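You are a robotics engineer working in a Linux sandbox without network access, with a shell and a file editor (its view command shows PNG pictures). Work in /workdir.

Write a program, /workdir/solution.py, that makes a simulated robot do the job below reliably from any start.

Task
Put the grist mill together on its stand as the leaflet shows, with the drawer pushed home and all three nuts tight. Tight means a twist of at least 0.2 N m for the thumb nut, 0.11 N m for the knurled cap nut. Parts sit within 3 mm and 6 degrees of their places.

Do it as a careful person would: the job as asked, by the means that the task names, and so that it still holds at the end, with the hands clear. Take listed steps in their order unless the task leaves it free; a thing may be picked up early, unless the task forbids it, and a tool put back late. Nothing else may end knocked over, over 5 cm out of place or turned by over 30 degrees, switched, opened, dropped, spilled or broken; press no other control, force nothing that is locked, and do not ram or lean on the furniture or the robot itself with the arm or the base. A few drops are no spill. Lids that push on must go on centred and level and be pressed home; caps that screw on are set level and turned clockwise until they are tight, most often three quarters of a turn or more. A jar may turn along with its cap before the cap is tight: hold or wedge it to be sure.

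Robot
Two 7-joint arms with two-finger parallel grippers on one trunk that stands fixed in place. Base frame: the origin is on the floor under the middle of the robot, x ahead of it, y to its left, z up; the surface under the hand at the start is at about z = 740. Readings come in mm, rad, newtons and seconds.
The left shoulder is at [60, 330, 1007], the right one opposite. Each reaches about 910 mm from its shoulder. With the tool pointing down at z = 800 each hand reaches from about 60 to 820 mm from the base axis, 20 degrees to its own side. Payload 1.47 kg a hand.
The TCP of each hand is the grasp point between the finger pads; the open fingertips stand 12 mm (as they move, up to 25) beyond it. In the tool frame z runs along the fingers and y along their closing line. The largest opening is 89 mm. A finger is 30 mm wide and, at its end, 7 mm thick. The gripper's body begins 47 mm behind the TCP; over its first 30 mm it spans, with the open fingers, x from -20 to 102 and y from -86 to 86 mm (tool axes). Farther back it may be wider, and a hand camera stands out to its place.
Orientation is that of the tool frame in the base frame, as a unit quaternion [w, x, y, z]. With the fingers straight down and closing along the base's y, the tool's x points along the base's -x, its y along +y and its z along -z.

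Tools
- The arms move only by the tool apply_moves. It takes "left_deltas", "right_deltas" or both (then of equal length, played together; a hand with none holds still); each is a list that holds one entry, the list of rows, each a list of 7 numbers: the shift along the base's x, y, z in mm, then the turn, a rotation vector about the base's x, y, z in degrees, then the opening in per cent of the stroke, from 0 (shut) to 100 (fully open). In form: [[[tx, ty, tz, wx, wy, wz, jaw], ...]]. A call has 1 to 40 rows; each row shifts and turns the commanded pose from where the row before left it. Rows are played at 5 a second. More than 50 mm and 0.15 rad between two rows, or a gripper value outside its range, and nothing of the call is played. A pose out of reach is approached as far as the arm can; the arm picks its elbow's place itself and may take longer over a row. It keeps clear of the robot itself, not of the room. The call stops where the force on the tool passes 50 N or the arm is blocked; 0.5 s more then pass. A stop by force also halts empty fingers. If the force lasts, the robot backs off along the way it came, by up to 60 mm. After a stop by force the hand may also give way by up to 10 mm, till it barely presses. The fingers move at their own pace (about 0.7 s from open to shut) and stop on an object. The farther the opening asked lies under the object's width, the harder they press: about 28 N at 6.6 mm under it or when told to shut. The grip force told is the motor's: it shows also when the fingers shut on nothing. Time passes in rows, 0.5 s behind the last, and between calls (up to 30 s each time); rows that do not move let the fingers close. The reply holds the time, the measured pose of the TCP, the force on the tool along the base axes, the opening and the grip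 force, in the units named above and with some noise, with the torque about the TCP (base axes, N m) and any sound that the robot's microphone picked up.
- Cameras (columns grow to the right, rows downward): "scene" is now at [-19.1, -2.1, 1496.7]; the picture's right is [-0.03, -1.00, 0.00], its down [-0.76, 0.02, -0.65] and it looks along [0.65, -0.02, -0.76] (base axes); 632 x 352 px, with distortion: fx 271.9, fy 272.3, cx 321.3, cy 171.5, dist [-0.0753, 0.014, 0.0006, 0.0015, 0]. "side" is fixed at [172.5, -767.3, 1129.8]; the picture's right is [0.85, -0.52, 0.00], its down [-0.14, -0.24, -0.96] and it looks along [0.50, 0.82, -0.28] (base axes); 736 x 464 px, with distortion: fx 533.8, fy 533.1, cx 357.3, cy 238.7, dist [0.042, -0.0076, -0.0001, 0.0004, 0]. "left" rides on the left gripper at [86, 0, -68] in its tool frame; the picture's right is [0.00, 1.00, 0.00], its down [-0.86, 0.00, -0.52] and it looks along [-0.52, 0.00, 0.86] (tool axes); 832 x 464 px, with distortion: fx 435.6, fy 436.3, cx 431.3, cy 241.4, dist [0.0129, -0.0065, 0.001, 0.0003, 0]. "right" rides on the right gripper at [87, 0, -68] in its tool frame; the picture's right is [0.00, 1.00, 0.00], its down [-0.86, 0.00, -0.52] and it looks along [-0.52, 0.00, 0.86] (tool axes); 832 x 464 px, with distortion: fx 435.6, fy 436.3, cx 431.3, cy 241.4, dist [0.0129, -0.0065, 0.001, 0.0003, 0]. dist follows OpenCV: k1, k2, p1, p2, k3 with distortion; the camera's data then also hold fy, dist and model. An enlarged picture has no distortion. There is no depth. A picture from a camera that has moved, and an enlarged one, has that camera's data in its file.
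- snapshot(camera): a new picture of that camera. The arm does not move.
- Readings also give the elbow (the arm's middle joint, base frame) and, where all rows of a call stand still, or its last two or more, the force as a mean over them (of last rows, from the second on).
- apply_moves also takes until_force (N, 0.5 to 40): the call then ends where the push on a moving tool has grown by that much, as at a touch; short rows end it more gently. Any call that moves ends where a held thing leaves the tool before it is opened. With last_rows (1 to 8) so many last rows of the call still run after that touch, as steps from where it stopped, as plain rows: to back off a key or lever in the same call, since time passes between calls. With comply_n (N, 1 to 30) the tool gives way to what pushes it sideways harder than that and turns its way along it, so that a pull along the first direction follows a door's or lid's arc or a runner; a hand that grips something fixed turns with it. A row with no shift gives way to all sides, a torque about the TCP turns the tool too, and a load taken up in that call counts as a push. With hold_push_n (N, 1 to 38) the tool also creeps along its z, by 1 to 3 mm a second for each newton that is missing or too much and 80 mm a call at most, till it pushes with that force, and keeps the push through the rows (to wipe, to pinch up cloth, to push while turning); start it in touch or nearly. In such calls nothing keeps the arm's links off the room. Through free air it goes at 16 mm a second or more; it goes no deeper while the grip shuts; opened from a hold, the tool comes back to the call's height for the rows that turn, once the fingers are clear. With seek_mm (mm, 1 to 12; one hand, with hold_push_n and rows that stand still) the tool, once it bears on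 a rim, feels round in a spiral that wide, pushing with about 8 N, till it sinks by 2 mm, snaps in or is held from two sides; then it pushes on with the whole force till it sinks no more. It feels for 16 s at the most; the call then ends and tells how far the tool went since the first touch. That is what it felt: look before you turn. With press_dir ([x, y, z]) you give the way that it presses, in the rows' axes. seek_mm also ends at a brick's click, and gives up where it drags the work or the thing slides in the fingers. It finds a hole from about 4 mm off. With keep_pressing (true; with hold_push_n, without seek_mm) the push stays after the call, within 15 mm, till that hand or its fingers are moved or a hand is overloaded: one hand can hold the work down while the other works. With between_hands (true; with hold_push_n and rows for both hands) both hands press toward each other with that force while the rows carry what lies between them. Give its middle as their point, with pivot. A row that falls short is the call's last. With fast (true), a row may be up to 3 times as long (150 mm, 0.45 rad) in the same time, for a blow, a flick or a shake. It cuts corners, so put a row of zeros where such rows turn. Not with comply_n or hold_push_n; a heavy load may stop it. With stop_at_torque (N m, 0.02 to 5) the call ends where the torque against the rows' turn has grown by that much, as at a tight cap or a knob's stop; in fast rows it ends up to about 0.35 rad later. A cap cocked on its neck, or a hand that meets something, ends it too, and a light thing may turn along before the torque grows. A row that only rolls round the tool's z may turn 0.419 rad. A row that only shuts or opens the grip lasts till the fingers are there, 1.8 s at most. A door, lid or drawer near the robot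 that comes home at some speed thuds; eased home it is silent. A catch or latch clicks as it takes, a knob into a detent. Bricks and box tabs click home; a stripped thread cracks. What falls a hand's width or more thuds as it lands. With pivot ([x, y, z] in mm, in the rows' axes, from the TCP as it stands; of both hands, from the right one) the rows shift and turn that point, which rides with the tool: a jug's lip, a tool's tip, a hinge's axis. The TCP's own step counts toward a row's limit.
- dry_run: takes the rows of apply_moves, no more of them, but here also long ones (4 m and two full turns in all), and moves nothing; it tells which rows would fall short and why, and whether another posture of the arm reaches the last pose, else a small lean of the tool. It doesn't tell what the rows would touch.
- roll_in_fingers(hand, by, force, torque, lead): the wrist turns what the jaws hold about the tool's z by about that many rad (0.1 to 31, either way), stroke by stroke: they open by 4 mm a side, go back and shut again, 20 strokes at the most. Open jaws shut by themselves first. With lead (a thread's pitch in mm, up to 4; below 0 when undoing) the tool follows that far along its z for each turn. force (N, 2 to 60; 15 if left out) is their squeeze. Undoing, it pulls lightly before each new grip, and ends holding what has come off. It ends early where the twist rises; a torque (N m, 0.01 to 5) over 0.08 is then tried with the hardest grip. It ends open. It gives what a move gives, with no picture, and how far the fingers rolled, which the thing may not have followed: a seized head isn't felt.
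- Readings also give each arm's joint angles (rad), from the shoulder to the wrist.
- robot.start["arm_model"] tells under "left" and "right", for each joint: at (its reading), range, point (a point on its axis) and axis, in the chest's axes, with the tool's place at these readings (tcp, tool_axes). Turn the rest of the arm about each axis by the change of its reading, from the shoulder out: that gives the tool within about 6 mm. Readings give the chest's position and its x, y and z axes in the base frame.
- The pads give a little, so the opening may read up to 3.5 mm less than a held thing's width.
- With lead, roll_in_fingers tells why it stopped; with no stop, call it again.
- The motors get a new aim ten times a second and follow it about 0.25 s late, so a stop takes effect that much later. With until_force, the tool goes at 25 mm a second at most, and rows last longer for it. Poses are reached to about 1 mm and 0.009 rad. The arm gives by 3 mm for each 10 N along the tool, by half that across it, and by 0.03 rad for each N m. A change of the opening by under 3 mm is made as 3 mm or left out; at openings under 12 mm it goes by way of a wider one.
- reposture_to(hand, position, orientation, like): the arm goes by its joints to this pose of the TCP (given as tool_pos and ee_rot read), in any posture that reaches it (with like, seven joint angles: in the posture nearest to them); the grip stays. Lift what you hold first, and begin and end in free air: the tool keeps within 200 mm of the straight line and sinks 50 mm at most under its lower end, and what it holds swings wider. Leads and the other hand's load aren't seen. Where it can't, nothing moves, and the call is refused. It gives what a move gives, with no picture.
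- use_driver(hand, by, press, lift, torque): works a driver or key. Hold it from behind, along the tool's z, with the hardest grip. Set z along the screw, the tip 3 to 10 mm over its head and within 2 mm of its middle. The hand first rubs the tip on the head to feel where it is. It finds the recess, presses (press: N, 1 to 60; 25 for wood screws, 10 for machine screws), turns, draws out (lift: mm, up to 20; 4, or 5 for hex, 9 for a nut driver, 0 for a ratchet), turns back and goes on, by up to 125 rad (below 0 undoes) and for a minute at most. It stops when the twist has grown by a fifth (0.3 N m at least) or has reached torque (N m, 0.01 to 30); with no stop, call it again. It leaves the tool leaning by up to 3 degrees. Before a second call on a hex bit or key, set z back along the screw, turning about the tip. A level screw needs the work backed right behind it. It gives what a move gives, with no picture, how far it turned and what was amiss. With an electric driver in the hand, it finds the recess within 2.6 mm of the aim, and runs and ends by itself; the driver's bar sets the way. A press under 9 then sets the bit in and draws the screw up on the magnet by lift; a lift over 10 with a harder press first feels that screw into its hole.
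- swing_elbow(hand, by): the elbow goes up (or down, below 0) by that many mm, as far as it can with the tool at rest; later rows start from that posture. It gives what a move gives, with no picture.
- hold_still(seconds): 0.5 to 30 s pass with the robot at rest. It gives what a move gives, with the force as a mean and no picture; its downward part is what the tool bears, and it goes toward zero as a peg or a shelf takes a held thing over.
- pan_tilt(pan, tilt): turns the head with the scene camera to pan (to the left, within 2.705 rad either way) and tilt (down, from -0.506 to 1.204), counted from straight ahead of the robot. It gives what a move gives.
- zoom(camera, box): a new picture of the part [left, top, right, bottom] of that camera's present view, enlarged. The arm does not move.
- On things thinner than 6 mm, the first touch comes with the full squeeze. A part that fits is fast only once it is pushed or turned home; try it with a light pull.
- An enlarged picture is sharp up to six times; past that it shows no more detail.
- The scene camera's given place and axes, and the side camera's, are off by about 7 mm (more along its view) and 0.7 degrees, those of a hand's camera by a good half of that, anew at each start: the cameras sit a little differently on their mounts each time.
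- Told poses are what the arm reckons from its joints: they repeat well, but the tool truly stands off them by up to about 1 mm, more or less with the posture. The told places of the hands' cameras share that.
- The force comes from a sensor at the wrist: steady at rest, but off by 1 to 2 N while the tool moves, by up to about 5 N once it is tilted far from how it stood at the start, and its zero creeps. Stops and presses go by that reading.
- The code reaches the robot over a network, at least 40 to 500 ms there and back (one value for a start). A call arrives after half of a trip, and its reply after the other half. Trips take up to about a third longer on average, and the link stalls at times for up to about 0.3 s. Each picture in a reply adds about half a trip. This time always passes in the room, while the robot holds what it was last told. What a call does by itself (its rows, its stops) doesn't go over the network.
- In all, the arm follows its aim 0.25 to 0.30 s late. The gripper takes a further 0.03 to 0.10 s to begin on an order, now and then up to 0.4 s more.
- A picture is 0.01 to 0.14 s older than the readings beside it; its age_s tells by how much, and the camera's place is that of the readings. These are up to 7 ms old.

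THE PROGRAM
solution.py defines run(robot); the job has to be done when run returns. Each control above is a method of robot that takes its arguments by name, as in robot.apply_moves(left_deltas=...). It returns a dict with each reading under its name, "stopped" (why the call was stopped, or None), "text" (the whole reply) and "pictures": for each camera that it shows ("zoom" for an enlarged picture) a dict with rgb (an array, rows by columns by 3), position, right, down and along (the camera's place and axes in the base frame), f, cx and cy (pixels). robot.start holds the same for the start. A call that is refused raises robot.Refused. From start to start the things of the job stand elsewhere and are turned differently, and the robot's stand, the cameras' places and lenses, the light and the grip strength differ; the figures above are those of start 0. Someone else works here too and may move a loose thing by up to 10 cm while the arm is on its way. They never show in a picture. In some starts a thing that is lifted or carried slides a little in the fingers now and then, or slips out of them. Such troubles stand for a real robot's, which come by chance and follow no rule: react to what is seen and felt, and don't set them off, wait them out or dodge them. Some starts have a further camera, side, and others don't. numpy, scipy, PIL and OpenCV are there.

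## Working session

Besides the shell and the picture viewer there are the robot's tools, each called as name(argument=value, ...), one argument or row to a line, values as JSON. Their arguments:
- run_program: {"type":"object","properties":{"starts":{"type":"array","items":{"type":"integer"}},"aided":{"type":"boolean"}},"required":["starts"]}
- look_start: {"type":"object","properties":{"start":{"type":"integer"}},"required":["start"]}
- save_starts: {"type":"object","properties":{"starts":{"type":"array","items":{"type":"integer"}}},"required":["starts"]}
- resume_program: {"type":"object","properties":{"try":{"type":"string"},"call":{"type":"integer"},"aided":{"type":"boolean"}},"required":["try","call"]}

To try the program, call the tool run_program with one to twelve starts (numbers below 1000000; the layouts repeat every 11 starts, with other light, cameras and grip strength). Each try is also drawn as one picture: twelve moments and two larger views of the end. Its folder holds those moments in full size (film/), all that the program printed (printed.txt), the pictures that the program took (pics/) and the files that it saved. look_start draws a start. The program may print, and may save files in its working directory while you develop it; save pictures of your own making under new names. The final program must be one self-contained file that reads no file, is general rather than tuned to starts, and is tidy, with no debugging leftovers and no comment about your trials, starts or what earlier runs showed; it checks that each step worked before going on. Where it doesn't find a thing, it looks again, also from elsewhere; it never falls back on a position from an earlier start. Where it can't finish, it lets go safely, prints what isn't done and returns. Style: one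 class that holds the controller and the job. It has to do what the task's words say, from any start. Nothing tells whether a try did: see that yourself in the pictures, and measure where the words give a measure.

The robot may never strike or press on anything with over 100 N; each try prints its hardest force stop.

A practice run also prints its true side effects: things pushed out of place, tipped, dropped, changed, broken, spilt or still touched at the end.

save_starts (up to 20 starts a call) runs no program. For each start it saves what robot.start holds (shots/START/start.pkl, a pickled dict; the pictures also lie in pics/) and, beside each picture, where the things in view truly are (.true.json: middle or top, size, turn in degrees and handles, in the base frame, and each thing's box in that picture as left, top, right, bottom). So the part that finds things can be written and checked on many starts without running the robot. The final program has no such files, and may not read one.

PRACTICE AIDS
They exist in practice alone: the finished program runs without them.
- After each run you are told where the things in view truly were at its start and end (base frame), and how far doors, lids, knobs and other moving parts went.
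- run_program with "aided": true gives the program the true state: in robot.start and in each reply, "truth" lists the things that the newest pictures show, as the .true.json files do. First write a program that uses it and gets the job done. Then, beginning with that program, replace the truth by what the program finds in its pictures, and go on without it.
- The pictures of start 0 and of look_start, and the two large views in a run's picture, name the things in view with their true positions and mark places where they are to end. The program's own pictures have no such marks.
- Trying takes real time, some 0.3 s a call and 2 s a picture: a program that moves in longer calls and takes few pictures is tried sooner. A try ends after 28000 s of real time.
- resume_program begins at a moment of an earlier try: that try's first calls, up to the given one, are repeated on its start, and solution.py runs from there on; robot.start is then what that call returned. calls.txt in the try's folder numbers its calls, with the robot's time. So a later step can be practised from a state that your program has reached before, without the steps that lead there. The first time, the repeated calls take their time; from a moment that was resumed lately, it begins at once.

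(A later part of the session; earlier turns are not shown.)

```bash
cd /workdir && sed -n 520,545p src/h_job.py; cat src/g_mill.py
```

```text
    def actions(self):
        """The job's actions in their order, each with its name."""
        return [("find the stand", self.find_stand), ("gauge the cameras", self.calibrate), ("find the parts", self.take_stock),
                *((f"fit the {step.name}", functools.partial(self.fit, step)) for step in LEAFLET),
                ("turn the crank to its place", lambda: self.turn_crank(CRANK_YAW, 2))]

    def withdraw(self):
        """Leave both hands empty and out of the way."""
        for action in (self.empty_hands, *(functools.partial(self.park, hand) for hand in SIDES)):
            with contextlib.suppress(Trouble, self.robot.Refused):
                action()

    def assemble(self):
        pending = self.actions()
        try:
            while pending:
                self.persist(*pending[0])
                pending.pop(0)
        except (Trouble, self.robot.Refused) as trouble:
            print(trouble)
        self.withdraw()
        print("Not done: " + ", ".join(name for name, _ in pending) + "." if pending else "The mill is put together.")


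# ---------------------------------------------------------------- the robot and the job

LEANS = (0, -10, 10, -20, 20, -30, 30, -37, -42, 35, -48, 39, -55, 43, -60, -64)
ATTEMPTS = 6
EASY = 12
STAND_VIEWS = ((90, -31, 330), (135, 0, 155), (180, -31, 260), (225, 0, 155), (270, -15, 300), (315, 0, 155), (20, 10, 170))
SURVEY = ((400, 100), (400, 300), (570, 200), (750, 300), (750, 100))
# The offsets (x, y, turn) at which a part is tried that sticks on a hexagon.
PROBES = {kind: [(0, 0, angle) for angle in (0, 0, 5, -5, 10, -10, 15, -15)] for kind in (CONE, WORM)}
PROBES[CRANK] = [(x, y, angle) for x, y in ((0, 0), (0.7, 0), (-0.7, 0), (0, 0.7), (0, -0.7))
                 for angle in (0, 7, -7, 15, -15, 23, -23, 30)]
TALLEST = 150
SURROUNDINGS = [block(*sides, -STAND_HEIGHT, TALLEST - STAND_HEIGHT) for s in BOTH
                for sides in ((s * 130, s * 500, -700, 700), (-500, 500, s * 135, s * 700))]


class Mill:
    def __init__(self, robot):
        self.robot = robot
        self.readings = robot.start
        self.arms = {hand: arm_from(robot.start["arm_model"][hand], robot.start) for hand in SIDES}
        self.rest_at({hand: self.joints(hand) for hand in SIDES})
        self.lenses = {hand: Record(size=np.array(picture["rgb"].shape[1::-1]), f=picture["f"],
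                                    centre=np.array([picture["cx"], picture["cy"]]))
                       for hand, picture in robot.start["pictures"].items() if hand in SIDES}
        self.mounts = {hand: np.eye(4) for hand in SIDES}
        self.offsets = {hand: np.zeros(3) for hand in SIDES}
        self.aims = {hand: self.tool(hand) for hand in SIDES}
        self.havens = dict(self.aims)
        self.jaws = {hand: FULL_OPENING for hand in SIDES}
        self.held = {hand: None for hand in SIDES}
        # Till the stand shows where the side wall is, the wall is taken to be right beside the left elbow.
        self.stand = upright(650, robot.start["left_elbow"][1] + 135 - WALL, TABLE + STAND_HEIGHT)
        self.fixtures = [layer(TALLEST)]
        self.rack = None
        self.loose = []
        self.fitted = {}
        self.ready = {}

    # ------------------------------------------------------------ readings and motion

    def call(self, control, **arguments):
        reply = getattr(self.robot, control)(**arguments)
        if "left_tool_pos" in reply:
            self.readings = reply
        return reply

    def tool(self, hand):
        w, x, y, z = self.readings[hand + "_ee_rot"]
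        pose = shift(*(self.readings[hand + "_tool_pos"] + self.offsets[hand]))
        pose[:3, :3] = Rotation.from_quat([x, y, z, w]).as_matrix()
        return pose

    def joints(self, hand):
        return np.array(self.readings[hand + "_joint angles"], float)

    def opening(self, hand):
        return self.readings[hand + "_gripper_width"]

    def force(self, hand):
        return np.array(self.readings[hand + "_ft_force"], float)

    def play(self, hand, rows, **options):
        """Play rows of shifts and turns with the jaws as last set; returns why the call stopped, if it did."""
        jaw = 100 * self.jaws[hand] / FULL_OPENING
        rows = [[*map(float, row), jaw] for row in rows]
        return self.call("apply_moves", **{hand + "_deltas": [rows]}, **options)["stopped"]

    def move(self, hand, target, stride=20.0, **options):
        """Go straight to a pose; returns why the hand stopped short of it, if it did."""
        start = self.aims[hand]
        way = np.r_[target[:3, 3] - start[:3, 3], rotation_between(start, target)]
        count = min(40, math.ceil(max(np.linalg.norm(way[:3]) / stride, np.linalg.norm(way[3:]) / 7, 1)))
        stopped = self.play(hand, [way / count] * count, **options)
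        tool = self.tool(hand)
        if not stopped:
            self.aims[hand] = target
        elif "on the row's line" in stopped and np.linalg.norm(way[:3]) > 1:
            part = way * ((tool[:3, 3] - start[:3, 3]) @ way[:3]) / (way[:3] @ way[:3])
            self.aims[hand] = shift(*(start[:3, 3] + part[:3])) @ spin(part[3:]) @ shift(*-start[:3, 3]) @ start
        else:
            self.aims[hand] = tool
        self.feel_load(hand, stopped)
        return stopped

    def feel_load(self, hand, stopped):
        """Make sure that what the hand should hold is still between its fingers."""
        if self.held[hand] and stopped and "leave" in stopped:
            self.call("hold_still", seconds=1.0)
        if self.held[hand] and self.opening(hand) < 1.5:
            self.held[hand] = None
            raise Trouble("the part slipped out of the fingers")

    def rise(self, hand, height, **options):
        return self.move(hand, shift(z=height) @ self.aims[hand], **options)

    def set_jaws(self, hand, width):
        self.jaws[hand] = float(np.clip(width, 0, FULL_OPENING))
        self.play(hand, [np.zeros(6)])

    def parts(self, without=None):
        return [part for part in self.loose + list(self.fitted.values()) if part is not without]

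    def solids(self, parts):
        return moved(self.stand, STAND.solids + FURNITURE) + self.fixtures + solids_of(parts)

    def room(self, parts, more=()):
        return terrain(self.solids(parts) + list(more), self.stand[1, 3] + WALL)

    def route(self, hand, goal):
        """Postures by way of which the arm gets to the goal with the most room for the least travel."""
        arm, start, load = self.arms[hand], self.joints(hand), self.held[hand]
        room = self.room(self.parts(), [layer(30)])
        points = hand_points(*[min(FULL_OPENING, round(self.opening(hand)))] * 2)
        if load:
            points = np.vstack([points, np.insert(skin(moved(load.in_hand, load.kind.solids), 8), 3, 1, 1)])

        def cost(a, b, leaving=False):
            ends = forward(arm, [a, b])[0]
            length = np.linalg.norm(ends[0, :3, 3] - ends[1, :3, 3]) + 90 * np.abs(a - b).max()
            path = np.linspace(a, b, int(length / 18) + 3)[1:None if b is not goal else -1]
            gaps = np.minimum(hand_clearance(room, forward(arm, path)[0], points), arm_clearance(room, arm, path))
            if leaving:
                gaps[np.logical_and.accumulate(gaps < 2)] = 2
            return 100 + length + np.interp(gaps, (-1, *MARGINS), (1e5, 1e4, 900, 400, 150, 50, 10, 0)).sum()

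        def lifted(joints):
            tool = forward(arm, joints)[0][0]
            inward = (arm.points[0] - tool[:3, 3]) * [1, 1, 0]
            poses = np.array([shift(*(share * inward)) @ shift(z=up) @ tool for share, up in (
                (0, 50), (0, 120), (0, 200), (0.15, 40), (0.15, 150), (0.3, 240))])
            found, reached = solve(arm, poses, [joints] * len(poses))
            return list(found[reached & (np.abs(found[:, 6]) < 3)])

        direct = cost(start, goal)
        if direct < 1000:
            return [goal]
        staggered = [start + (goal - start) * np.r_[swing, [rest] * 6] for swing, rest in ((0, 0.5), (0.15, 0.7), (1, 0.5), (0.85, 0.3))]
        firsts = [(0, [])] + [(cost(start, via, True), [via]) for via in lifted(start) + staggered]
        lasts = [(0, [])] + [(cost(via, goal), [via]) for via in lifted(goal)]
        total, vias = min(((a + b + cost((first or [start])[0], (last or [goal])[0]), first + last)
                           for a, first in firsts for b, last in lasts), key=lambda way: way[0])
        for offset in np.random.default_rng(0).normal(0, 0.3, (150, 7)) if total > 5e3 else ():
            way = [start, *vias, goal]
            legs = [cost(a, b, a is start) for a, b in zip(way, way[1:])]
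            worst = int(np.argmax(legs))
            via = np.clip((way[worst] + way[worst + 1]) / 2 + offset, *arm.limits.T)
            gain = legs[worst] - cost(way[worst], via, worst == 0) - cost(via, way[worst + 1])
            if gain > legs[worst] / 2:
                vias, total = vias[:worst] + [via] + vias[worst:], sum(legs) - gain
            if total < 5e3:
                break
        if total > 3e4:
            raise Trouble("there is no clear way for the arm")
        return vias + [goal]

    def reposture(self, hand, joints, splits=2):
        tool = forward(self.arms[hand], joints)[0][0]
        x, y, z, w = Rotation.from_matrix(tool[:3, :3]).as_quat().tolist()
        try:
            stopped = self.call("reposture_to", hand=hand, position=(tool[:3, 3] - self.offsets[hand]).tolist(),
                                orientation=[w, x, y, z], like=joints.tolist())["stopped"]
        except self.robot.Refused as refusal:
            if not splits:
                raise Trouble(f"the arm can't go there ({refusal})") from refusal
            self.reposture(hand, (self.joints(hand) + joints) / 2, splits - 1)
            return self.reposture(hand, joints, splits - 1)
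        self.aims[hand] = self.tool(hand) if stopped else tool
        self.havens[hand] = shift(z=20 * bool(stopped)) @ self.aims[hand]
        self.feel_load(hand, stopped)
        if stopped:
            raise Trouble(stopped)

    def travel(self, hand, goal):
        arm = self.arms[hand]
        try:
            for via in self.route(hand, goal):
                for joints in short_legs(arm, self.joints(hand), via):
                    self.reposture(hand, joints)
        except Trouble as trouble:
            if isinstance(trouble.__cause__, self.robot.Refused):
                arm.keep_out += moved(shift(*forward(arm, goal)[1][0, 5]), [block(-1, 1, -1, 1, -1, 1)])
            raise

    def rest_at(self, rests):
        """Set the postures in which the arms wait; each arm keeps clear of the other's, and of the trunk."""
        self.rests = rests
        for hand, other in OTHER.items():
            self.arms[hand].keep_out = TRUNK + arm_solids(self.arms[other], rests[other])

    def park(self, hand):
        if np.abs(self.joints(hand) - self.rests[hand]).max() > 0.3:
            self.travel(hand, self.rests[hand])

    def take_turn(self, hand):
        """Send the other arm out of the way."""
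        self.park(OTHER[hand])

    # ------------------------------------------------------------ planning

    def best_stance(self, hands, room, tools, points, lift, extra=0):
        """Of some hands and tool poses, those with the most room and the easiest reach from that far above."""
        best = Record(cost=np.inf)
        for hand in hands:
            costs, joints = stances(room, self.arms[hand], tools, points, lift)
            index = (costs + extra).argmin()
            if costs[index] < best.cost:
                best = Record(cost=costs[index], hand=hand, index=index, tool=tools[index], joints=joints[index])
        return best

    def plan(self, room, part, offered, goals_for, lift, shares=(0.5,)):
        """The best hand and grip to carry a part to one of the goals that a hold allows, which it enters from that far above."""
        kind, turns, best = part.kind, symmetries(part.kind), Record(cost=np.inf, part=part)
        hover, entry = lift_for(room, part), 0 if standing(part.pose) else 20
        for lean, width in itertools.product(LEANS, dict.fromkeys(grip.width for grip in offered)):
            base = abs(lean) / 12 + (lean > 0)
            holds = [(grip, grip_pose(grip, lean, share)) for grip in offered for share in shares
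                     if grip.width == width and base < best.cost]
            holds = [(grip, hold) for grip, hold in holds if can_pinch(kind, grip, hold, entry)]
            points = hand_points(opening_for(width), width)
            swept = np.vstack([points, points - [0, 0, entry, 0]]) if entry else points
            for hand in SIDES if holds else ():
                pick_costs, picks = stances(room, self.arms[hand], np.array([part.pose @ turns @ hold for _, hold in holds]), swept, hover)
                costs = base + pick_costs.min(1) + [2 * (not grip.fits) for grip, _ in holds]
                ways = [(costs[k] + extra, k, goal) for k in np.flatnonzero(costs < best.cost)
                        for extra, goal in goals_for(holds[k][1], points) if costs[k] + extra < best.cost]
                if not ways:
                    continue
                put_costs, puts = stances(room, self.arms[hand], np.array([goal @ holds[k][1] for _, k, goal in ways]), points, lift)
                totals = put_costs + [way[0] for way in ways]
                if totals.min() < best.cost:
                    _, k, goal = ways[totals.argmin()]
                    (grip, hold), pick = holds[k], pick_costs[k].argmin()
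                    best = Record(cost=totals.min(), hand=hand, part=part, grip=grip, hold=hold, lean=lean, hover=hover, entry=entry,
                                  joints=picks[k, pick], turn=turns[pick], put=puts[totals.argmin()], goal=goal)
        return best

    # ------------------------------------------------------------ looking

    def look(self, hand, point=None, radius=None):
        """A picture from a hand's camera, enlarged round a point if one is given."""
        self.call("hold_still", seconds=0.5)
        if point is None:
            picture = self.call("snapshot", camera=hand)["pictures"][hand]
        else:
            lens = self.lenses[hand]
            *across, depth = carry(inverse(self.tool(hand) @ CAMERA_IN_TOOL @ self.mounts[hand]), point)
            half = lens.size * np.clip(lens.f * radius / depth / lens.size[1], 1 / 12, 0.498)
            middle = np.clip(lens.centre + lens.f * np.array(across) / depth, half, lens.size - half)
            box = np.r_[middle - half, middle + half].astype(int).tolist()
            picture = self.call("zoom", camera=hand, box=box)["pictures"]["zoom"]
        view, gap = view_of(picture), self.opening(hand)
        view.tool = view.camera @ inverse(CAMERA_IN_TOOL)
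        view.tool[:3, 3] = self.tool(hand)[:3, 3]
        view.camera = view.tool @ CAMERA_IN_TOOL @ self.mounts[hand]
        view.screens = moved(view.tool, [block(-16, 16, s * (gap / 2 - 0.5), s * (gap / 2 + 14), -50,
                                               fingertip(gap) + 1) for s in BOTH])
        return view

    def face(self, hands, tools):
        """Bring a camera to the easiest of some viewpoints; returns its hand, or None if none gets there."""
        points = hand_points(*[min(FULL_OPENING, round(max(map(self.opening, hands))))] * 2)
        stance = self.best_stance(hands, self.room(self.parts()), np.array(tools), points, 0)
        if np.isfinite(stance.cost):
            self.take_turn(stance.hand)
            self.travel(stance.hand, stance.joints)
            return stance.hand

    def look_down(self, hand, x, y):
        """A picture from high over a place on the table, or None if the arm can't get there."""
        if self.face([hand], [viewpoint([x, y, TABLE], 180, -31, reach) for reach in (430, 390)]):
            return self.look(hand)

    def look_round(self, point, radius):
        """Enlarged pictures of a place from high above it on three sides."""
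        near = "left" if point[1] > self.stand[1, 3] else "right"
        views = []
        for slants in ([(0, -25), (0, -40)], *[[(s * 22, -back) for back in (-10, 5, 20, 32)] for s in BOTH]):
            tools = [shift(*point) @ spin([*slant, 0]) @ viewpoint(np.zeros(3), 180, -31, reach)
                     for slant in slants for reach in (360, 420)]
            hand = self.face([near], tools) or self.face([OTHER[near]], tools)
            if hand:
                views.append(self.look(hand, point, radius))
        return views

    def find_stand(self):
        for hand, x, y in (("right", 630, -130), ("right", 560, -220), ("right", 720, -180), ("left", 630, 130), ("left", 700, 60)):
            views = [view for view in [self.look_down(hand, x, y)] if view]
            poses = sightings(ground_plan(views), STAND, shift(z=STAND_HEIGHT), range(-30, 31, 3), 3) if views else []
            for found in (confirm(views, STAND, pose) for pose in poses):
                if found.score > 0.42:
                    self.stand = found.pose
                    self.fixtures = moved(self.stand, SURROUNDINGS)
                    self.rest_at({hand: postures(self.arms[hand], shift(300, side * 360, 1100) @ hand_down(180, -20))[0][0]
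                                  for hand, side in SIDES.items()})
                    return
        raise Trouble("the stand isn't found")

    def calibrate(self):
        """Find how each camera sits on its hand, and where the stand is, from views of the stand from all sides."""
        sights = []
        for index, hand in enumerate(SIDES):
            self.set_jaws(hand, 0)
            for yaw, lean, reach in STAND_VIEWS:
                middle = carry(self.stand, [0, 0, 20])
                if self.face([hand], [viewpoint(middle, SIDES[hand] * (yaw + more), lean, reach) for more in (0, 20, -20, 40, -40)]):
                    view = self.look(hand, middle, 125)
                    start = search([view], STAND, [self.stand], 14)[0]
                    found = refine([view], STAND, start, [5, 5, 8, 1, 1, 2], reaches=(5, 3, 2, 1.2, 0.7, 0.5))
                    if found.score > 0.45:
                        sights.append((index, found.matches[0]))
        if min(sum(index == sight[0] for sight in sights) for index in (0, 1)) < 3:
            raise Trouble("the stand isn't seen well enough")

        def stand(values):
            return self.stand @ upright(values[0], values[1], 0, values[2])

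        def residuals(values):
            hands = values[3:].reshape(2, 9)
            return np.concatenate([misfit(match, stand(values), shift(*hands[k, 6:]) @ match.view.camera @ nudge(hands[k, :6]))
                                   for k, match in sights])

        values, weights = np.zeros(21), np.concatenate([match.weights for _, match in sights]) / 10
        for scale in (10, 1.5, 0.5):
            values = least_squares(residuals, values, weights, scale, [20, 20, 5] + 2 * [4, 4, 8, 0.5, 0.5, 0.5, 1, 1, 1.5])
        self.stand = stand(values)
        for hand, found in zip(SIDES, values[3:].reshape(2, 9)):
            self.mounts[hand], self.offsets[hand] = nudge(found[:6]), found[6:]
            self.aims[hand] = shift(*found[6:]) @ self.aims[hand]
```

```bash
cd /workdir && cat src/c_models.py src/d_vision.py
```

```text
# ---------------------------------------------------------------- the parts, each with its origin under its axis

def grips(width, floor, height, yaws=(0,), places=((0, 0),), fits=True, flat=False):
    """Ways to pinch a part, each along the y of a frame: the fingertips bear on it at about that height and stay above floor.

    A grip that isn't good enough to fit the part with still serves to move it about the table.
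    """
    return [Record(width=width, frame=upright(x, y, height, yaw), depth=height - floor, fits=fits, flat=flat)
            for x, y in places for yaw in yaws]


def tilts(*angles, about=(0, 1, 0)):
    """Ways other than upright in which a part can lie."""
    return [spin(angle * np.array(about)) for angle in angles]


WARM, COOL = 1, -1
STUD = 66.0
HEX_YAWS = (0, 15, 30, 45)
ALL_YAWS = range(0, 180, 15)

STAND_POSTS = [tube(0, 8, 12, 8.2)] + [tube(0, 112, 4, 0, 0, s * STUD) for s in BOTH]
STAND = shape(
    [block(-54, 54, -82, 82, -8, 0), block(-68, 54, -81, 81, -58, -52), *STAND_POSTS]
    + [block(-52, 52, s * 43.4, s * 79.5, -52, -8) for s in BOTH],
    [oblong(-54, 54, -82, 82, 0, 24), circle(11.4, 8), circle(9.1, 8)]
    + [circle(5.35, 0, 19.5 * x, 19.5 * y, 14) for x, y in ((1, 0), (-1, 0), (0, 1), (0, -1))]
    + [circle(2.9, 113, 0, s * STUD, 10) for s in BOTH],
    [(3.95, 3, 99, 0, s * STUD) for s in BOTH], tint=WARM, period=360)

KNOB = shift(-47.5, 0, 22) @ spin([0, -90, 0])
DRAWER = shape(
    [block(-47.5, 47.5, s * 39.3, s * 42.2, 0, 39.6) for s in BOTH]
    + [block(s * 44.5, s * 47.5, -42, 42, 0, 39.6) for s in BOTH] + [block(-47, 47, -42, 42, 0, 3)]
    + moved(KNOB, [tube(0, 9, 5), tube(9, 19, 8.7)]),
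    [oblong(-47.5, 47.5, -42.2, 42.2, 39.6), oblong(-44.3, 44.5, -39.3, 39.3, 39.6), oblong(-47.5, 47.5, -42.2, 42.2, 0),
     placed(KNOB, np.vstack([circle(8.3, 19.3, count=48), circle(8.9, 9)] + [lines([(0, s * 8.9, 9), (0, s * 8.9, 18)]) for s in BOTH]))]
    + [lines([(x, y, 0), (x, y, 39.6)], 6) for x in (-47.3, 47.3) for y in (-42, 42)],
    tint=WARM, period=360, rests=tilts(180, 90) + tilts(90, -90, about=(1, 0, 0)),
    grips=grips(3, 20, 30, (0, 180), [(-25, 40.7), (-25, -40.7)], flat=True) + grips(84.4, 12, 20, (0, 180), fits=False)
    + grips(3, 20, 30, (0, 180), [(20, 40.7), (20, -40.7)], fits=False) + grips(3, 20, 30, (90, 270), [(46, 0)], fits=False))

SIEVE = shape(
    [tube(0, 10.5, 28, 25.5), tube(0, 2.6, 28, 12.65)],
    [circle(28, 10.5), circle(25.5, 10.5), circle(12.65, 2.6), circle(12.65, 0), circle(28, 0)], [(28, 0, 10.5)],
    tint=COOL, period=0, rests=tilts(180, 90), grips=grips(56, 1.3, 6))

BUSH = shape(
    [tube(8, 15.3, 10.95, 6.2), tube(0, 8, 7.85, 6.2), tube(14.8, 16, 10.35, (6.2, 7.3))],
    [circle(10.95, 15.3), circle(7.3, 16), circle(6.1, 14.8), circle(10.95, 8), circle(7.85, 0.5), circle(6.3, 0)],
    [(10.95, 8, 15), (7.85, 1, 8)], tint=WARM, period=0, rests=tilts(180, 90, 67), grips=grips(21.9, 9.3, 12.3))

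SPINDLE = shape(
    [tube(0, 15, 6), tube(15, 19, 10), tube(19, 67, 7.2), tube(67, 117, 6), tube(117, 126.4, 4.1), tube(126.4, 136, 3)],
    [circle(10, 19), circle(10, 15), circle(5.7, 116.6, count=18), circle(2, 136, count=8), circle(5.7, 0, count=18),
     hex_prism(14, 19, 67), hex_prism(8, 117, 126.4)], [(6, 1, 15), (6, 67, 116), (3, 127, 135)],
    tint=COOL, period=60, rests=tilts(92, 79, 105), grips=grips(12, 70, 88, HEX_YAWS) + grips(12, 97, 107, HEX_YAWS, fits=False))

CONE = shape(
    [tube(0, 7, 18.6, 7), tube(7, 22, (18.6, 11.8), 7)],
    [lines(hexagon(14.45, 22), 10, True), lines(hexagon(14.45, 0), 10, True), circle(11.8, 22), circle(18.8, 6), circle(18.8, 0)],
    [(18.9, 0, 6), ((18.8, 11.9), 7, 22)], tint=COOL, period=60, rests=tilts(180, 116), grips=grips(37.6, 1.0, 4, HEX_YAWS))

WORM = shape(
    [tube(0, 24, 10.5, 7)] + [tube(z - 1, z + 1, 13.5, 7) for z in (3, 15.5)],
    [lines(hexagon(14.45, z), 10, True) for z in (0.2, 23.8)] + [circle(10.5, 23.8), circle(10.5, 0.2), circle(13.9, 16.5)],
    [(10.5, 0, 24)], tint=COOL, period=60, reversible=True, rests=tilts(90), grips=grips(27.8, 2, 12, HEX_YAWS))

HOUSING = shape(
    [tube(0, 35.9, 33.3, 28.7), tube(19, 23, 33, 22.9)] + [block(s * 31, s * 79.6, -12, 12, 0, 7) for s in BOTH],
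    [circle(radius, 35.9, count=22, arc=(start + 13, start + 167)) for radius in (33.3, 28.7) for start in (90, 270)]
    + [circle(22.9, 23), circle(33.3, 0), circle(28.7, 0)] + [circle(4.2, 7, s * STUD, 0, 16) for s in BOTH]
    + [lines([(s * 33, 12, z), (s * 79.6, 12, z), (s * 79.6, -12, z), (s * 33, -12, z)]) for s in BOTH for z in (0, 7)],
    [(33.3, 8, 26)], tint=WARM, period=180, rests=tilts(180) + [spin([0, s * 16, 0]) @ spin([90, 0, 0]) for s in BOTH],
    grips=grips(66.6, 9, 20, ALL_YAWS) + grips(24, 0.7, 3.5, (0, 180), [(58, 0)], fits=False)
    + grips(8.8, 25, 31, (90, 270), [(28.9, 0)], fits=False))

RING = shape(
    [tube(0, 22, 28.45, (19, 24.9))] + [block(-5.4, 5.4, s * 27, s * 33, 5.9, 12.2) for s in BOTH],
    [circle(28.45, 22), circle(24.9, 22), circle(28.45, 0), circle(20.5, 0)]
    + [lines([(-5.4, s * 28, z), (-5.4, s * 33, z), (5.4, s * 33, z), (5.4, s * 28, z)], 6)
       for s in BOTH for z in (5.9, 12.2)],
    [(28.45, 0, 22)], tint=COOL, period=180, rests=tilts(180, 90), grips=grips(56.9, 13.3, 17.5, ALL_YAWS))

HOPPER = shape(
    [tube(0, 10, 32, 29.15), tube(10, 36, (32, 49), (29.15, 47.4)), tube(36, 47, 49, 47.4)],
    [circle(49, 47, count=48), circle(47.4, 47, count=48), circle(32, 0), circle(29.15, 0), circle(49, 36)],
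    [(49, 36, 47), (32, 0, 10), ((32, 49), 10, 36)], tint=COOL, period=0, rests=tilts(180, 90, 65),
    grips=grips(4, 38, 42.5, (0, 180), [(0, 47)]) + grips(64, 0.7, 2, fits=False))

SLEEVE = shape(
    [tube(0, 83.6, 8, 4.5)], [circle(7.4, 83.4, count=24), circle(4.5, 82.6, count=24), circle(7.1, 0, count=24)],
    [(7.72, 0, 83)], tint=0, period=0, reversible=True, rests=tilts(90, 76), grips=grips(16, 62, 73) + grips(16, 40, 50, fits=False))

BAR = shape(
    [block(-80, 80, -14, 14, 0, 7.7)],
    [oblong(-79.9, 79.9, -13.9, 13.9, z) for z in (0, 7.7)] + [circle(8.4, 7.7, count=24)]
    + [circle(4.5, 7.7, s * STUD, 0, 16) for s in BOTH],
    tint=WARM, period=180, reversible=True, rests=[],
    grips=grips(28, 0.5, 4, flat=True) + grips(28, 0.5, 4, (0, 180), [(45, 0)], fits=False))

NUT = shape(
    [tube(4, 13, 13, 4.1), tube(0, 4, 9.9, 4.1)],
    [circle(12.8, 13), circle(4.1, 13, count=24), circle(13.3, 3.9), circle(9.9, 0), circle(4.1, 0, count=24)],
    [(13.35, 4, 12), (9.9, 0, 4)], tint=WARM, period=0, rests=tilts(180, 90), grips=grips(26.6, 3, 8))

CRANK = shape(
    [tube(0, 10, 11, 4), block(8, 76, -7, 7, 2.5, 7), tube(7, 24, (7, 10), 0, 70), tube(24, 38, 11.3, 0, 70)],
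    [circle(11, 10), circle(11, 0), circle(11.35, 33.2, 70)] + [lines(hexagon(8.4, z, 30), 6, True) for z in (0, 10)]
    + [lines([(9, 7.1, z), (75.8, 7.1, z), (75.8, -7.1, z), (9, -7.1, z)], 14) for z in (2.5, 6.5)],
    [(11, 0, 10), ((7, 8), 9, 16, 70, 0), ((8, 11.3), 16, 22, 70, 0), (11.35, 23, 33, 70, 0)], tint=COOL, period=360,
    rests=tilts(-159) + tilts(79, -79, about=(1, 0, 0)),
    grips=grips(14, 1.0, 4.5, (0, 180), [(30, 0)], flat=True) + grips(22, 1.0, 5, (0, 160, 180, 200), fits=False)
    + grips(22.6, 21, 29, range(0, 360, 30), [(70, 0)], fits=False))

CAP = shape(
    [tube(3.6, 13.7, 10.6), tube(0, 3.6, 7.85, 3.2)],
    [circle(10.25, 13.55), circle(10.8, 3.4), circle(8, 0), circle(3.5, 0, count=18)], [(10.95, 3.6, 12.7), (8, 0, 3.6)],
    tint=WARM, period=0, rests=tilts(180, 90, 50), grips=grips(22, 3, 8))

TABLE = 740.0
STAND_HEIGHT = 58.0

# The room as it lies round the stand: the side wall, the leaning leaflet and the next bench's things.
WALL = 560.0
FURNITURE = ([block(135 + 12 * step, 330, 95, WALL, -58, -28 + 30 * step) for step in range(7)]
             + [block(-170, 150, -900, -487, -58, 0), block(150, 400, -900, -590, -58, 170),
                block(400, 450, -900, WALL, -58, 190), block(-12, 12, -103, 103, -58, -52)])
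DRAWER_LANE = block(-188, -54, -68, 68, -58, 0)

# The rack that the long parts come on, and their places on it.
RACK_SLOTS = [(BAR, upright(0, 0, 16)), (SLEEVE, upright(-60, 56, 8)), (SLEEVE, upright(-10, 56, 8)),
              (SPINDLE, upright(50, 56, 8, 90))]
RACK_POSTS = ([tube(8, 23, 14, 6.3, 50, 56)] + [tube(8, 30, 3.5, 0, x, 56) for x in (-60, -10)]
              + [block(x - 3, x + 3, -19, 19, 8, 16) for x in (-40, 40)])
RACK = shape(
    [block(-90, 90, -28, 82.6, 0, 8), *RACK_POSTS],
    [oblong(-90, 90, -28, 82.6, 8, 48)] + [placed(slot, kind.edges) for kind, slot in RACK_SLOTS[:3]], tint=0, period=360)


def layer(height):
    return block(0, 1300, -1000, 900, TABLE, TABLE + height)


def step(name, kind, seat, free, stop=0.0, press=3.0, pitch=0.0, torque=0.0):
    """A part's seat on the stand, and the heights over it at which the part comes free and at which the hand stops.

    The hand presses so much farther to feel the seat. A nut rests at the stop until it is screwed down.
    """
    return Record(name=name, kind=kind, seat=seat, free=free, stop=stop, press=press, pitch=pitch, torque=torque)


CRANK_YAW = -30
LEAFLET = [
    step("drawer", DRAWER, upright(-4, 0, -52), 45),
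    step("sieve ring", SIEVE, upright(0, 0, 0), 8),
    step("lower bush", BUSH, upright(0, 0, 0), 11, stop=2.5, press=5),
    step("spindle", SPINDLE, upright(0, 0, 1), 40),
    step("cone burr", CONE, upright(0, 0, 20), 117),
    step("feed worm", WORM, upright(0, 0, 42), 95),
    step("burr housing", HOUSING, upright(0, 0, 0, 90), 137),
    step("ring burr", RING, upright(0, 0, 23, 90), 113),
    step("hopper", HOPPER, upright(0, 0, 36), 101),
    step("left sleeve", SLEEVE, upright(0, STUD, 8), 105, stop=16, press=0),
    step("right sleeve", SLEEVE, upright(0, -STUD, 8), 105, stop=16, press=0),
    step("bridge bar", BAR, upright(0, 0, 92, 90), 45),
    step("left thumb nut", NUT, upright(0, STUD, 100), 13, stop=7.5, pitch=1.25, torque=0.33),
    step("right thumb nut", NUT, upright(0, -STUD, 100), 13, stop=7.5, pitch=1.25, torque=0.33),
    step("upper bush", BUSH, upright(0, 0, 92), 45),
    step("crank", CRANK, upright(0, 0, 117, CRANK_YAW), 20),
    step("cap nut", CAP, upright(0, 0, 127), 10, stop=6.3, pitch=1.0, torque=0.2),
]
ROTOR = (SPINDLE, CONE, WORM, CRANK)
LANKY = (SPINDLE, SLEEVE)


# ---------------------------------------------------------------- fitting models to pictures

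SEEN = 0.3


def view_of(picture):
    """A picture without distortion, with its camera's pose and lens."""
    camera = shift(*picture["position"])
    camera[:3, :3] = Rotation.from_matrix(np.stack([picture[k] for k in ("right", "down", "along")], 1)).as_matrix()
    lens = np.array([[picture["f"], 0, picture["cx"]], [0, picture.get("fy", picture["f"]), picture["cy"]], [0, 0, 1]])
    rgb = np.ascontiguousarray(picture["rgb"])
    if "dist" in picture:
        rgb = cv2.undistort(rgb, lens, np.array(picture["dist"], float))
    image = np.log(cv2.GaussianBlur(rgb.astype(np.float32), (0, 0), 0.9) + 25)
    return Record(image=image, lens=lens, camera=camera, screens=[], slopes={})


def project(view, points, camera=None):
    local = carry(inverse(view.camera if camera is None else camera), points) @ view.lens.T
    return local[..., :2] / np.maximum(local[..., 2:], 1.0)


def magnification(view, point):
    """Pixels per mm at a point."""
    return view.lens[0, 0] / max(30.0, (point - view.camera[:3, 3]) @ view.camera[:3, 2])


def sample(image, pixels):
    flat = pixels.reshape(-1, 2).astype(np.float32)
    padded = np.resize(flat, (-(-len(flat) // 1000) * 1000, 2)).reshape(-1, 1000, 2)
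    values = cv2.remap(image, padded, None, cv2.INTER_LINEAR, borderMode=cv2.BORDER_REPLICATE)
    return values.reshape(-1, image.shape[2])[:len(flat)].reshape(*pixels.shape[:-1], -1)


def hidden(solids, points, eye):
    """Which points the solids hide from the eye."""
    rays = eye - points
    length = np.linalg.norm(rays, axis=1, keepdims=True)
    rays, blocked = rays / length, np.zeros(len(points), bool)
    for solid in solids:
        start, heading = (points - solid.pose[:3, 3]) @ solid.pose[:3, :3], rays @ solid.pose[:3, :3] + 1e-9
        crossings = np.stack([(side * solid.half - start) / heading for side in BOTH])
        enter = np.maximum(crossings.min(0).max(1), 0.8)
        leave = np.minimum(crossings.max(0).min(1), length[:, 0] - 30)
        near = np.flatnonzero((leave > enter) & ~blocked)
        steps = enter[near, None] + (leave - enter)[near, None] * np.linspace(0, 1, 24) ** 1.5
        blocked[near] = (distance([solid], points[near, None] + rays[near, None] * steps[..., None]) < -0.25).any(1)
    return blocked


def visible_edges(view, model, pose):
    """Place in the model's frame, pixel, image normal and length in pixels of each edge sample that the view shows."""
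    eye = view.camera[:3, 3]
    samples = outline(model, carry(inverse(pose), eye))
    points = carry(pose, samples[:, :3])
    pixels = project(view, points)
    tangents = 10 * (project(view, carry(pose, samples[:, :3] + 0.1 * samples[:, 3:])) - pixels)
    lengths = np.linalg.norm(tangents, axis=1) + 1e-9
    shown = ((pixels > 6) & (pixels < np.array(view.image.shape[1::-1]) - 7)).all(1)
    shown[shown] = ~hidden(moved(pose, model.solids) + view.screens, points[shown], eye)
    return samples[shown, :3], pixels[shown], (tangents[:, ::-1] * [1, -1] / lengths[:, None])[shown], lengths[shown]


def edge_directions(view, blur=0.7):
    """Each pixel's edge direction as a doubled angle, of length about one on any clear edge."""
    smooth = cv2.GaussianBlur(view.image, (0, 0), blur)
    gx, gy = (cv2.Sobel(smooth, -1, dx, 1 - dx) * (blur + 0.7) / 4 for dx in (1, 0))
    xx, xy, yy = (gx * gx).sum(2), (gx * gy).sum(2), (gy * gy).sum(2)
    return np.stack([xx - yy, 2 * xy], 2) / (xx + yy + 0.15 ** 2)[..., None]


def slopes(view, blur):
    """The edge directions at about that blur, which the view keeps for later."""
    blur = 0.7 * 1.4 ** max(0, round(math.log(blur / 0.7, 1.4)))
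    if blur not in view.slopes:
        view.slopes[blur] = edge_directions(view, blur)
    return view.slopes[blur]


def doubled(normals):
    return np.stack([normals[:, 0] ** 2 - normals[:, 1] ** 2, 2 * normals[:, 0] * normals[:, 1]], 1)


def search(views, model, poses, reach, rise=0):
    """The poses, each slid by up to reach and raised by up to rise (mm) to suit the pictures' edges, the best first."""
    scale = max(magnification(view, poses[0][:3, 3]) for view in views)
    stride = max(1 / scale, reach / 10)
    ticks = np.arange(-math.ceil(reach / stride), math.ceil(reach / stride) + 1) * stride
    slides = np.stack(np.meshgrid(ticks, ticks, np.arange(0, rise + 0.1, 2 * stride)), -1).reshape(-1, 3)
    found = []
    for pose in poses:
        scores, count = np.zeros(len(slides)), 12
        for view in views:
            points, pixels, normals, _ = visible_edges(view, model, pose)
            if len(points) >= 12:
                middle = carry(pose, points.mean(0))
                step = stride * magnification(view, middle)
                moves = np.round((project(view, middle + slides) - project(view, middle)) / step)
                _, first, index = np.unique(moves @ [1e4, 1], return_index=True, return_inverse=True)
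                edges = sample(slopes(view, 0.6 * step), pixels + step * moves[first, None])
                scores += np.einsum("gpk,pk->g", edges, doubled(normals))[index]
                count += len(points)
        found.append((scores.max() / count, shift(*slides[scores.argmax()]) @ pose if count > 12 else pose))
    return [pose for _, pose in sorted(found, key=lambda pair: -pair[0])]


def nearest_edges(view, pixels, normals, reach):
    """Offset and weight of the likeliest edge within reach (pixels) of each sample."""
    offsets = np.arange(-math.ceil(reach) - 1, math.ceil(reach) + 1.1, 0.5)
    along = normals[:, ::-1] * [1, -1]
    centres = pixels[:, None] + offsets[:, None] * normals[:, None]
    change = sum(sample(view.image, centres + (step * along + normals)[:, None])
                 - sample(view.image, centres + (step * along - normals)[:, None]) for step in (-2, 0, 2))
    strength = np.linalg.norm(change, axis=-1) / 3
    before, middle, after = strength[:, :-2], strength[:, 1:-1], strength[:, 2:]
    peaks = np.where((middle >= before) & (middle > after), middle, 0)
    best = (np.sqrt(peaks) * np.exp(-(offsets[1:-1] / reach) ** 2)).argmax(1)
    rows = np.arange(len(pixels))
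    a, b, c = before[rows, best], middle[rows, best], after[rows, best]
    found = offsets[1:-1][best] + 0.25 * np.clip((a - c) / np.minimum(a - 2 * b + c, -1e-6), -1, 1)
    return found, np.clip((peaks[rows, best] - 0.03) / 0.09, 0, 1)


def least_squares(residuals, start, weights, scale, prior):
    """Robust Gauss-Newton; prior holds each unknown's spread about zero."""
    values, prior = np.array(start, float), np.maximum(prior, 1e-4)
    for _ in range(4):
        now = residuals(values)
        jacobian = np.stack([(residuals(values + 0.01 * unit) - now) / 0.01 for unit in np.eye(len(values))], 1)
        trust = weights / (1 + (now / scale) ** 2) ** 2
        normal = jacobian.T @ (jacobian * trust[:, None]) + np.diag(prior ** -2.0)
        values -= np.linalg.solve(normal, jacobian.T @ (trust * now) + values * prior ** -2.0)
    return values


def nudge(values):
    return shift(*values[:3]) @ spin(values[3:])


def match_edges(view, model, pose, reach):
    """The model's visible edge samples with the picture's edges that lie within reach (mm); None if too few show."""
    points, pixels, normals, lengths = visible_edges(view, model, pose)
    if len(points) < 12:
        return None
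    scale = magnification(view, carry(pose, points.mean(0)))
    reach = max(2.0 / scale, reach)
    offsets, clarity = nearest_edges(view, pixels, normals, reach * scale)
    return Record(view=view, points=points, pixels=pixels + offsets[:, None] * normals, normals=normals, scale=scale, reach=reach,
                  lengths=lengths / scale, clarity=clarity, weights=clarity * 20 / len(points) / (0.08 + 0.15 / scale) ** 2)


def misfit(match, pose, camera=None):
    """How far (mm) each matched edge sample lies beside its edge."""
    return ((project(match.view, carry(pose, match.points), camera) - match.pixels) * match.normals).sum(1) / match.scale


def refine(views, model, pose, spread, frame=None, reaches=(1.5, 1.0, 0.6, 0.4)):
    """Lay the model on the pictures' edges, moving it about a frame by about the spread (three mm, three degrees).

    The score is the share of its edges that the pictures bear out; the evidence weighs their length against the rest's.
    """
    frame = pose if frame is None else frame
    inner, values = inverse(frame) @ pose, np.zeros(6)
    for reach in reaches:
        matches = [match for match in (match_edges(view, model, pose, reach) for view in views) if match]
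        if not matches:
            return Record(kind=model, pose=pose, score=0.0, evidence=-np.inf)
        values = least_squares(lambda v: np.concatenate([misfit(match, frame @ nudge(v) @ inner) for match in matches]), values,
                               np.concatenate([match.weights for match in matches]), matches[0].reach / 2, spread)
        pose = frame @ nudge(values) @ inner
    slack = 0.25 if len(views) == 1 else 0.45
    support = np.concatenate([match.clarity * np.exp(-(misfit(match, pose) / (slack + 0.7 / match.scale)) ** 2) for match in matches])
    return Record(kind=model, pose=pose, score=float(support.mean()), matches=matches,
                  evidence=np.concatenate([match.lengths for match in matches]) @ (support - SEEN) / len(matches))
```

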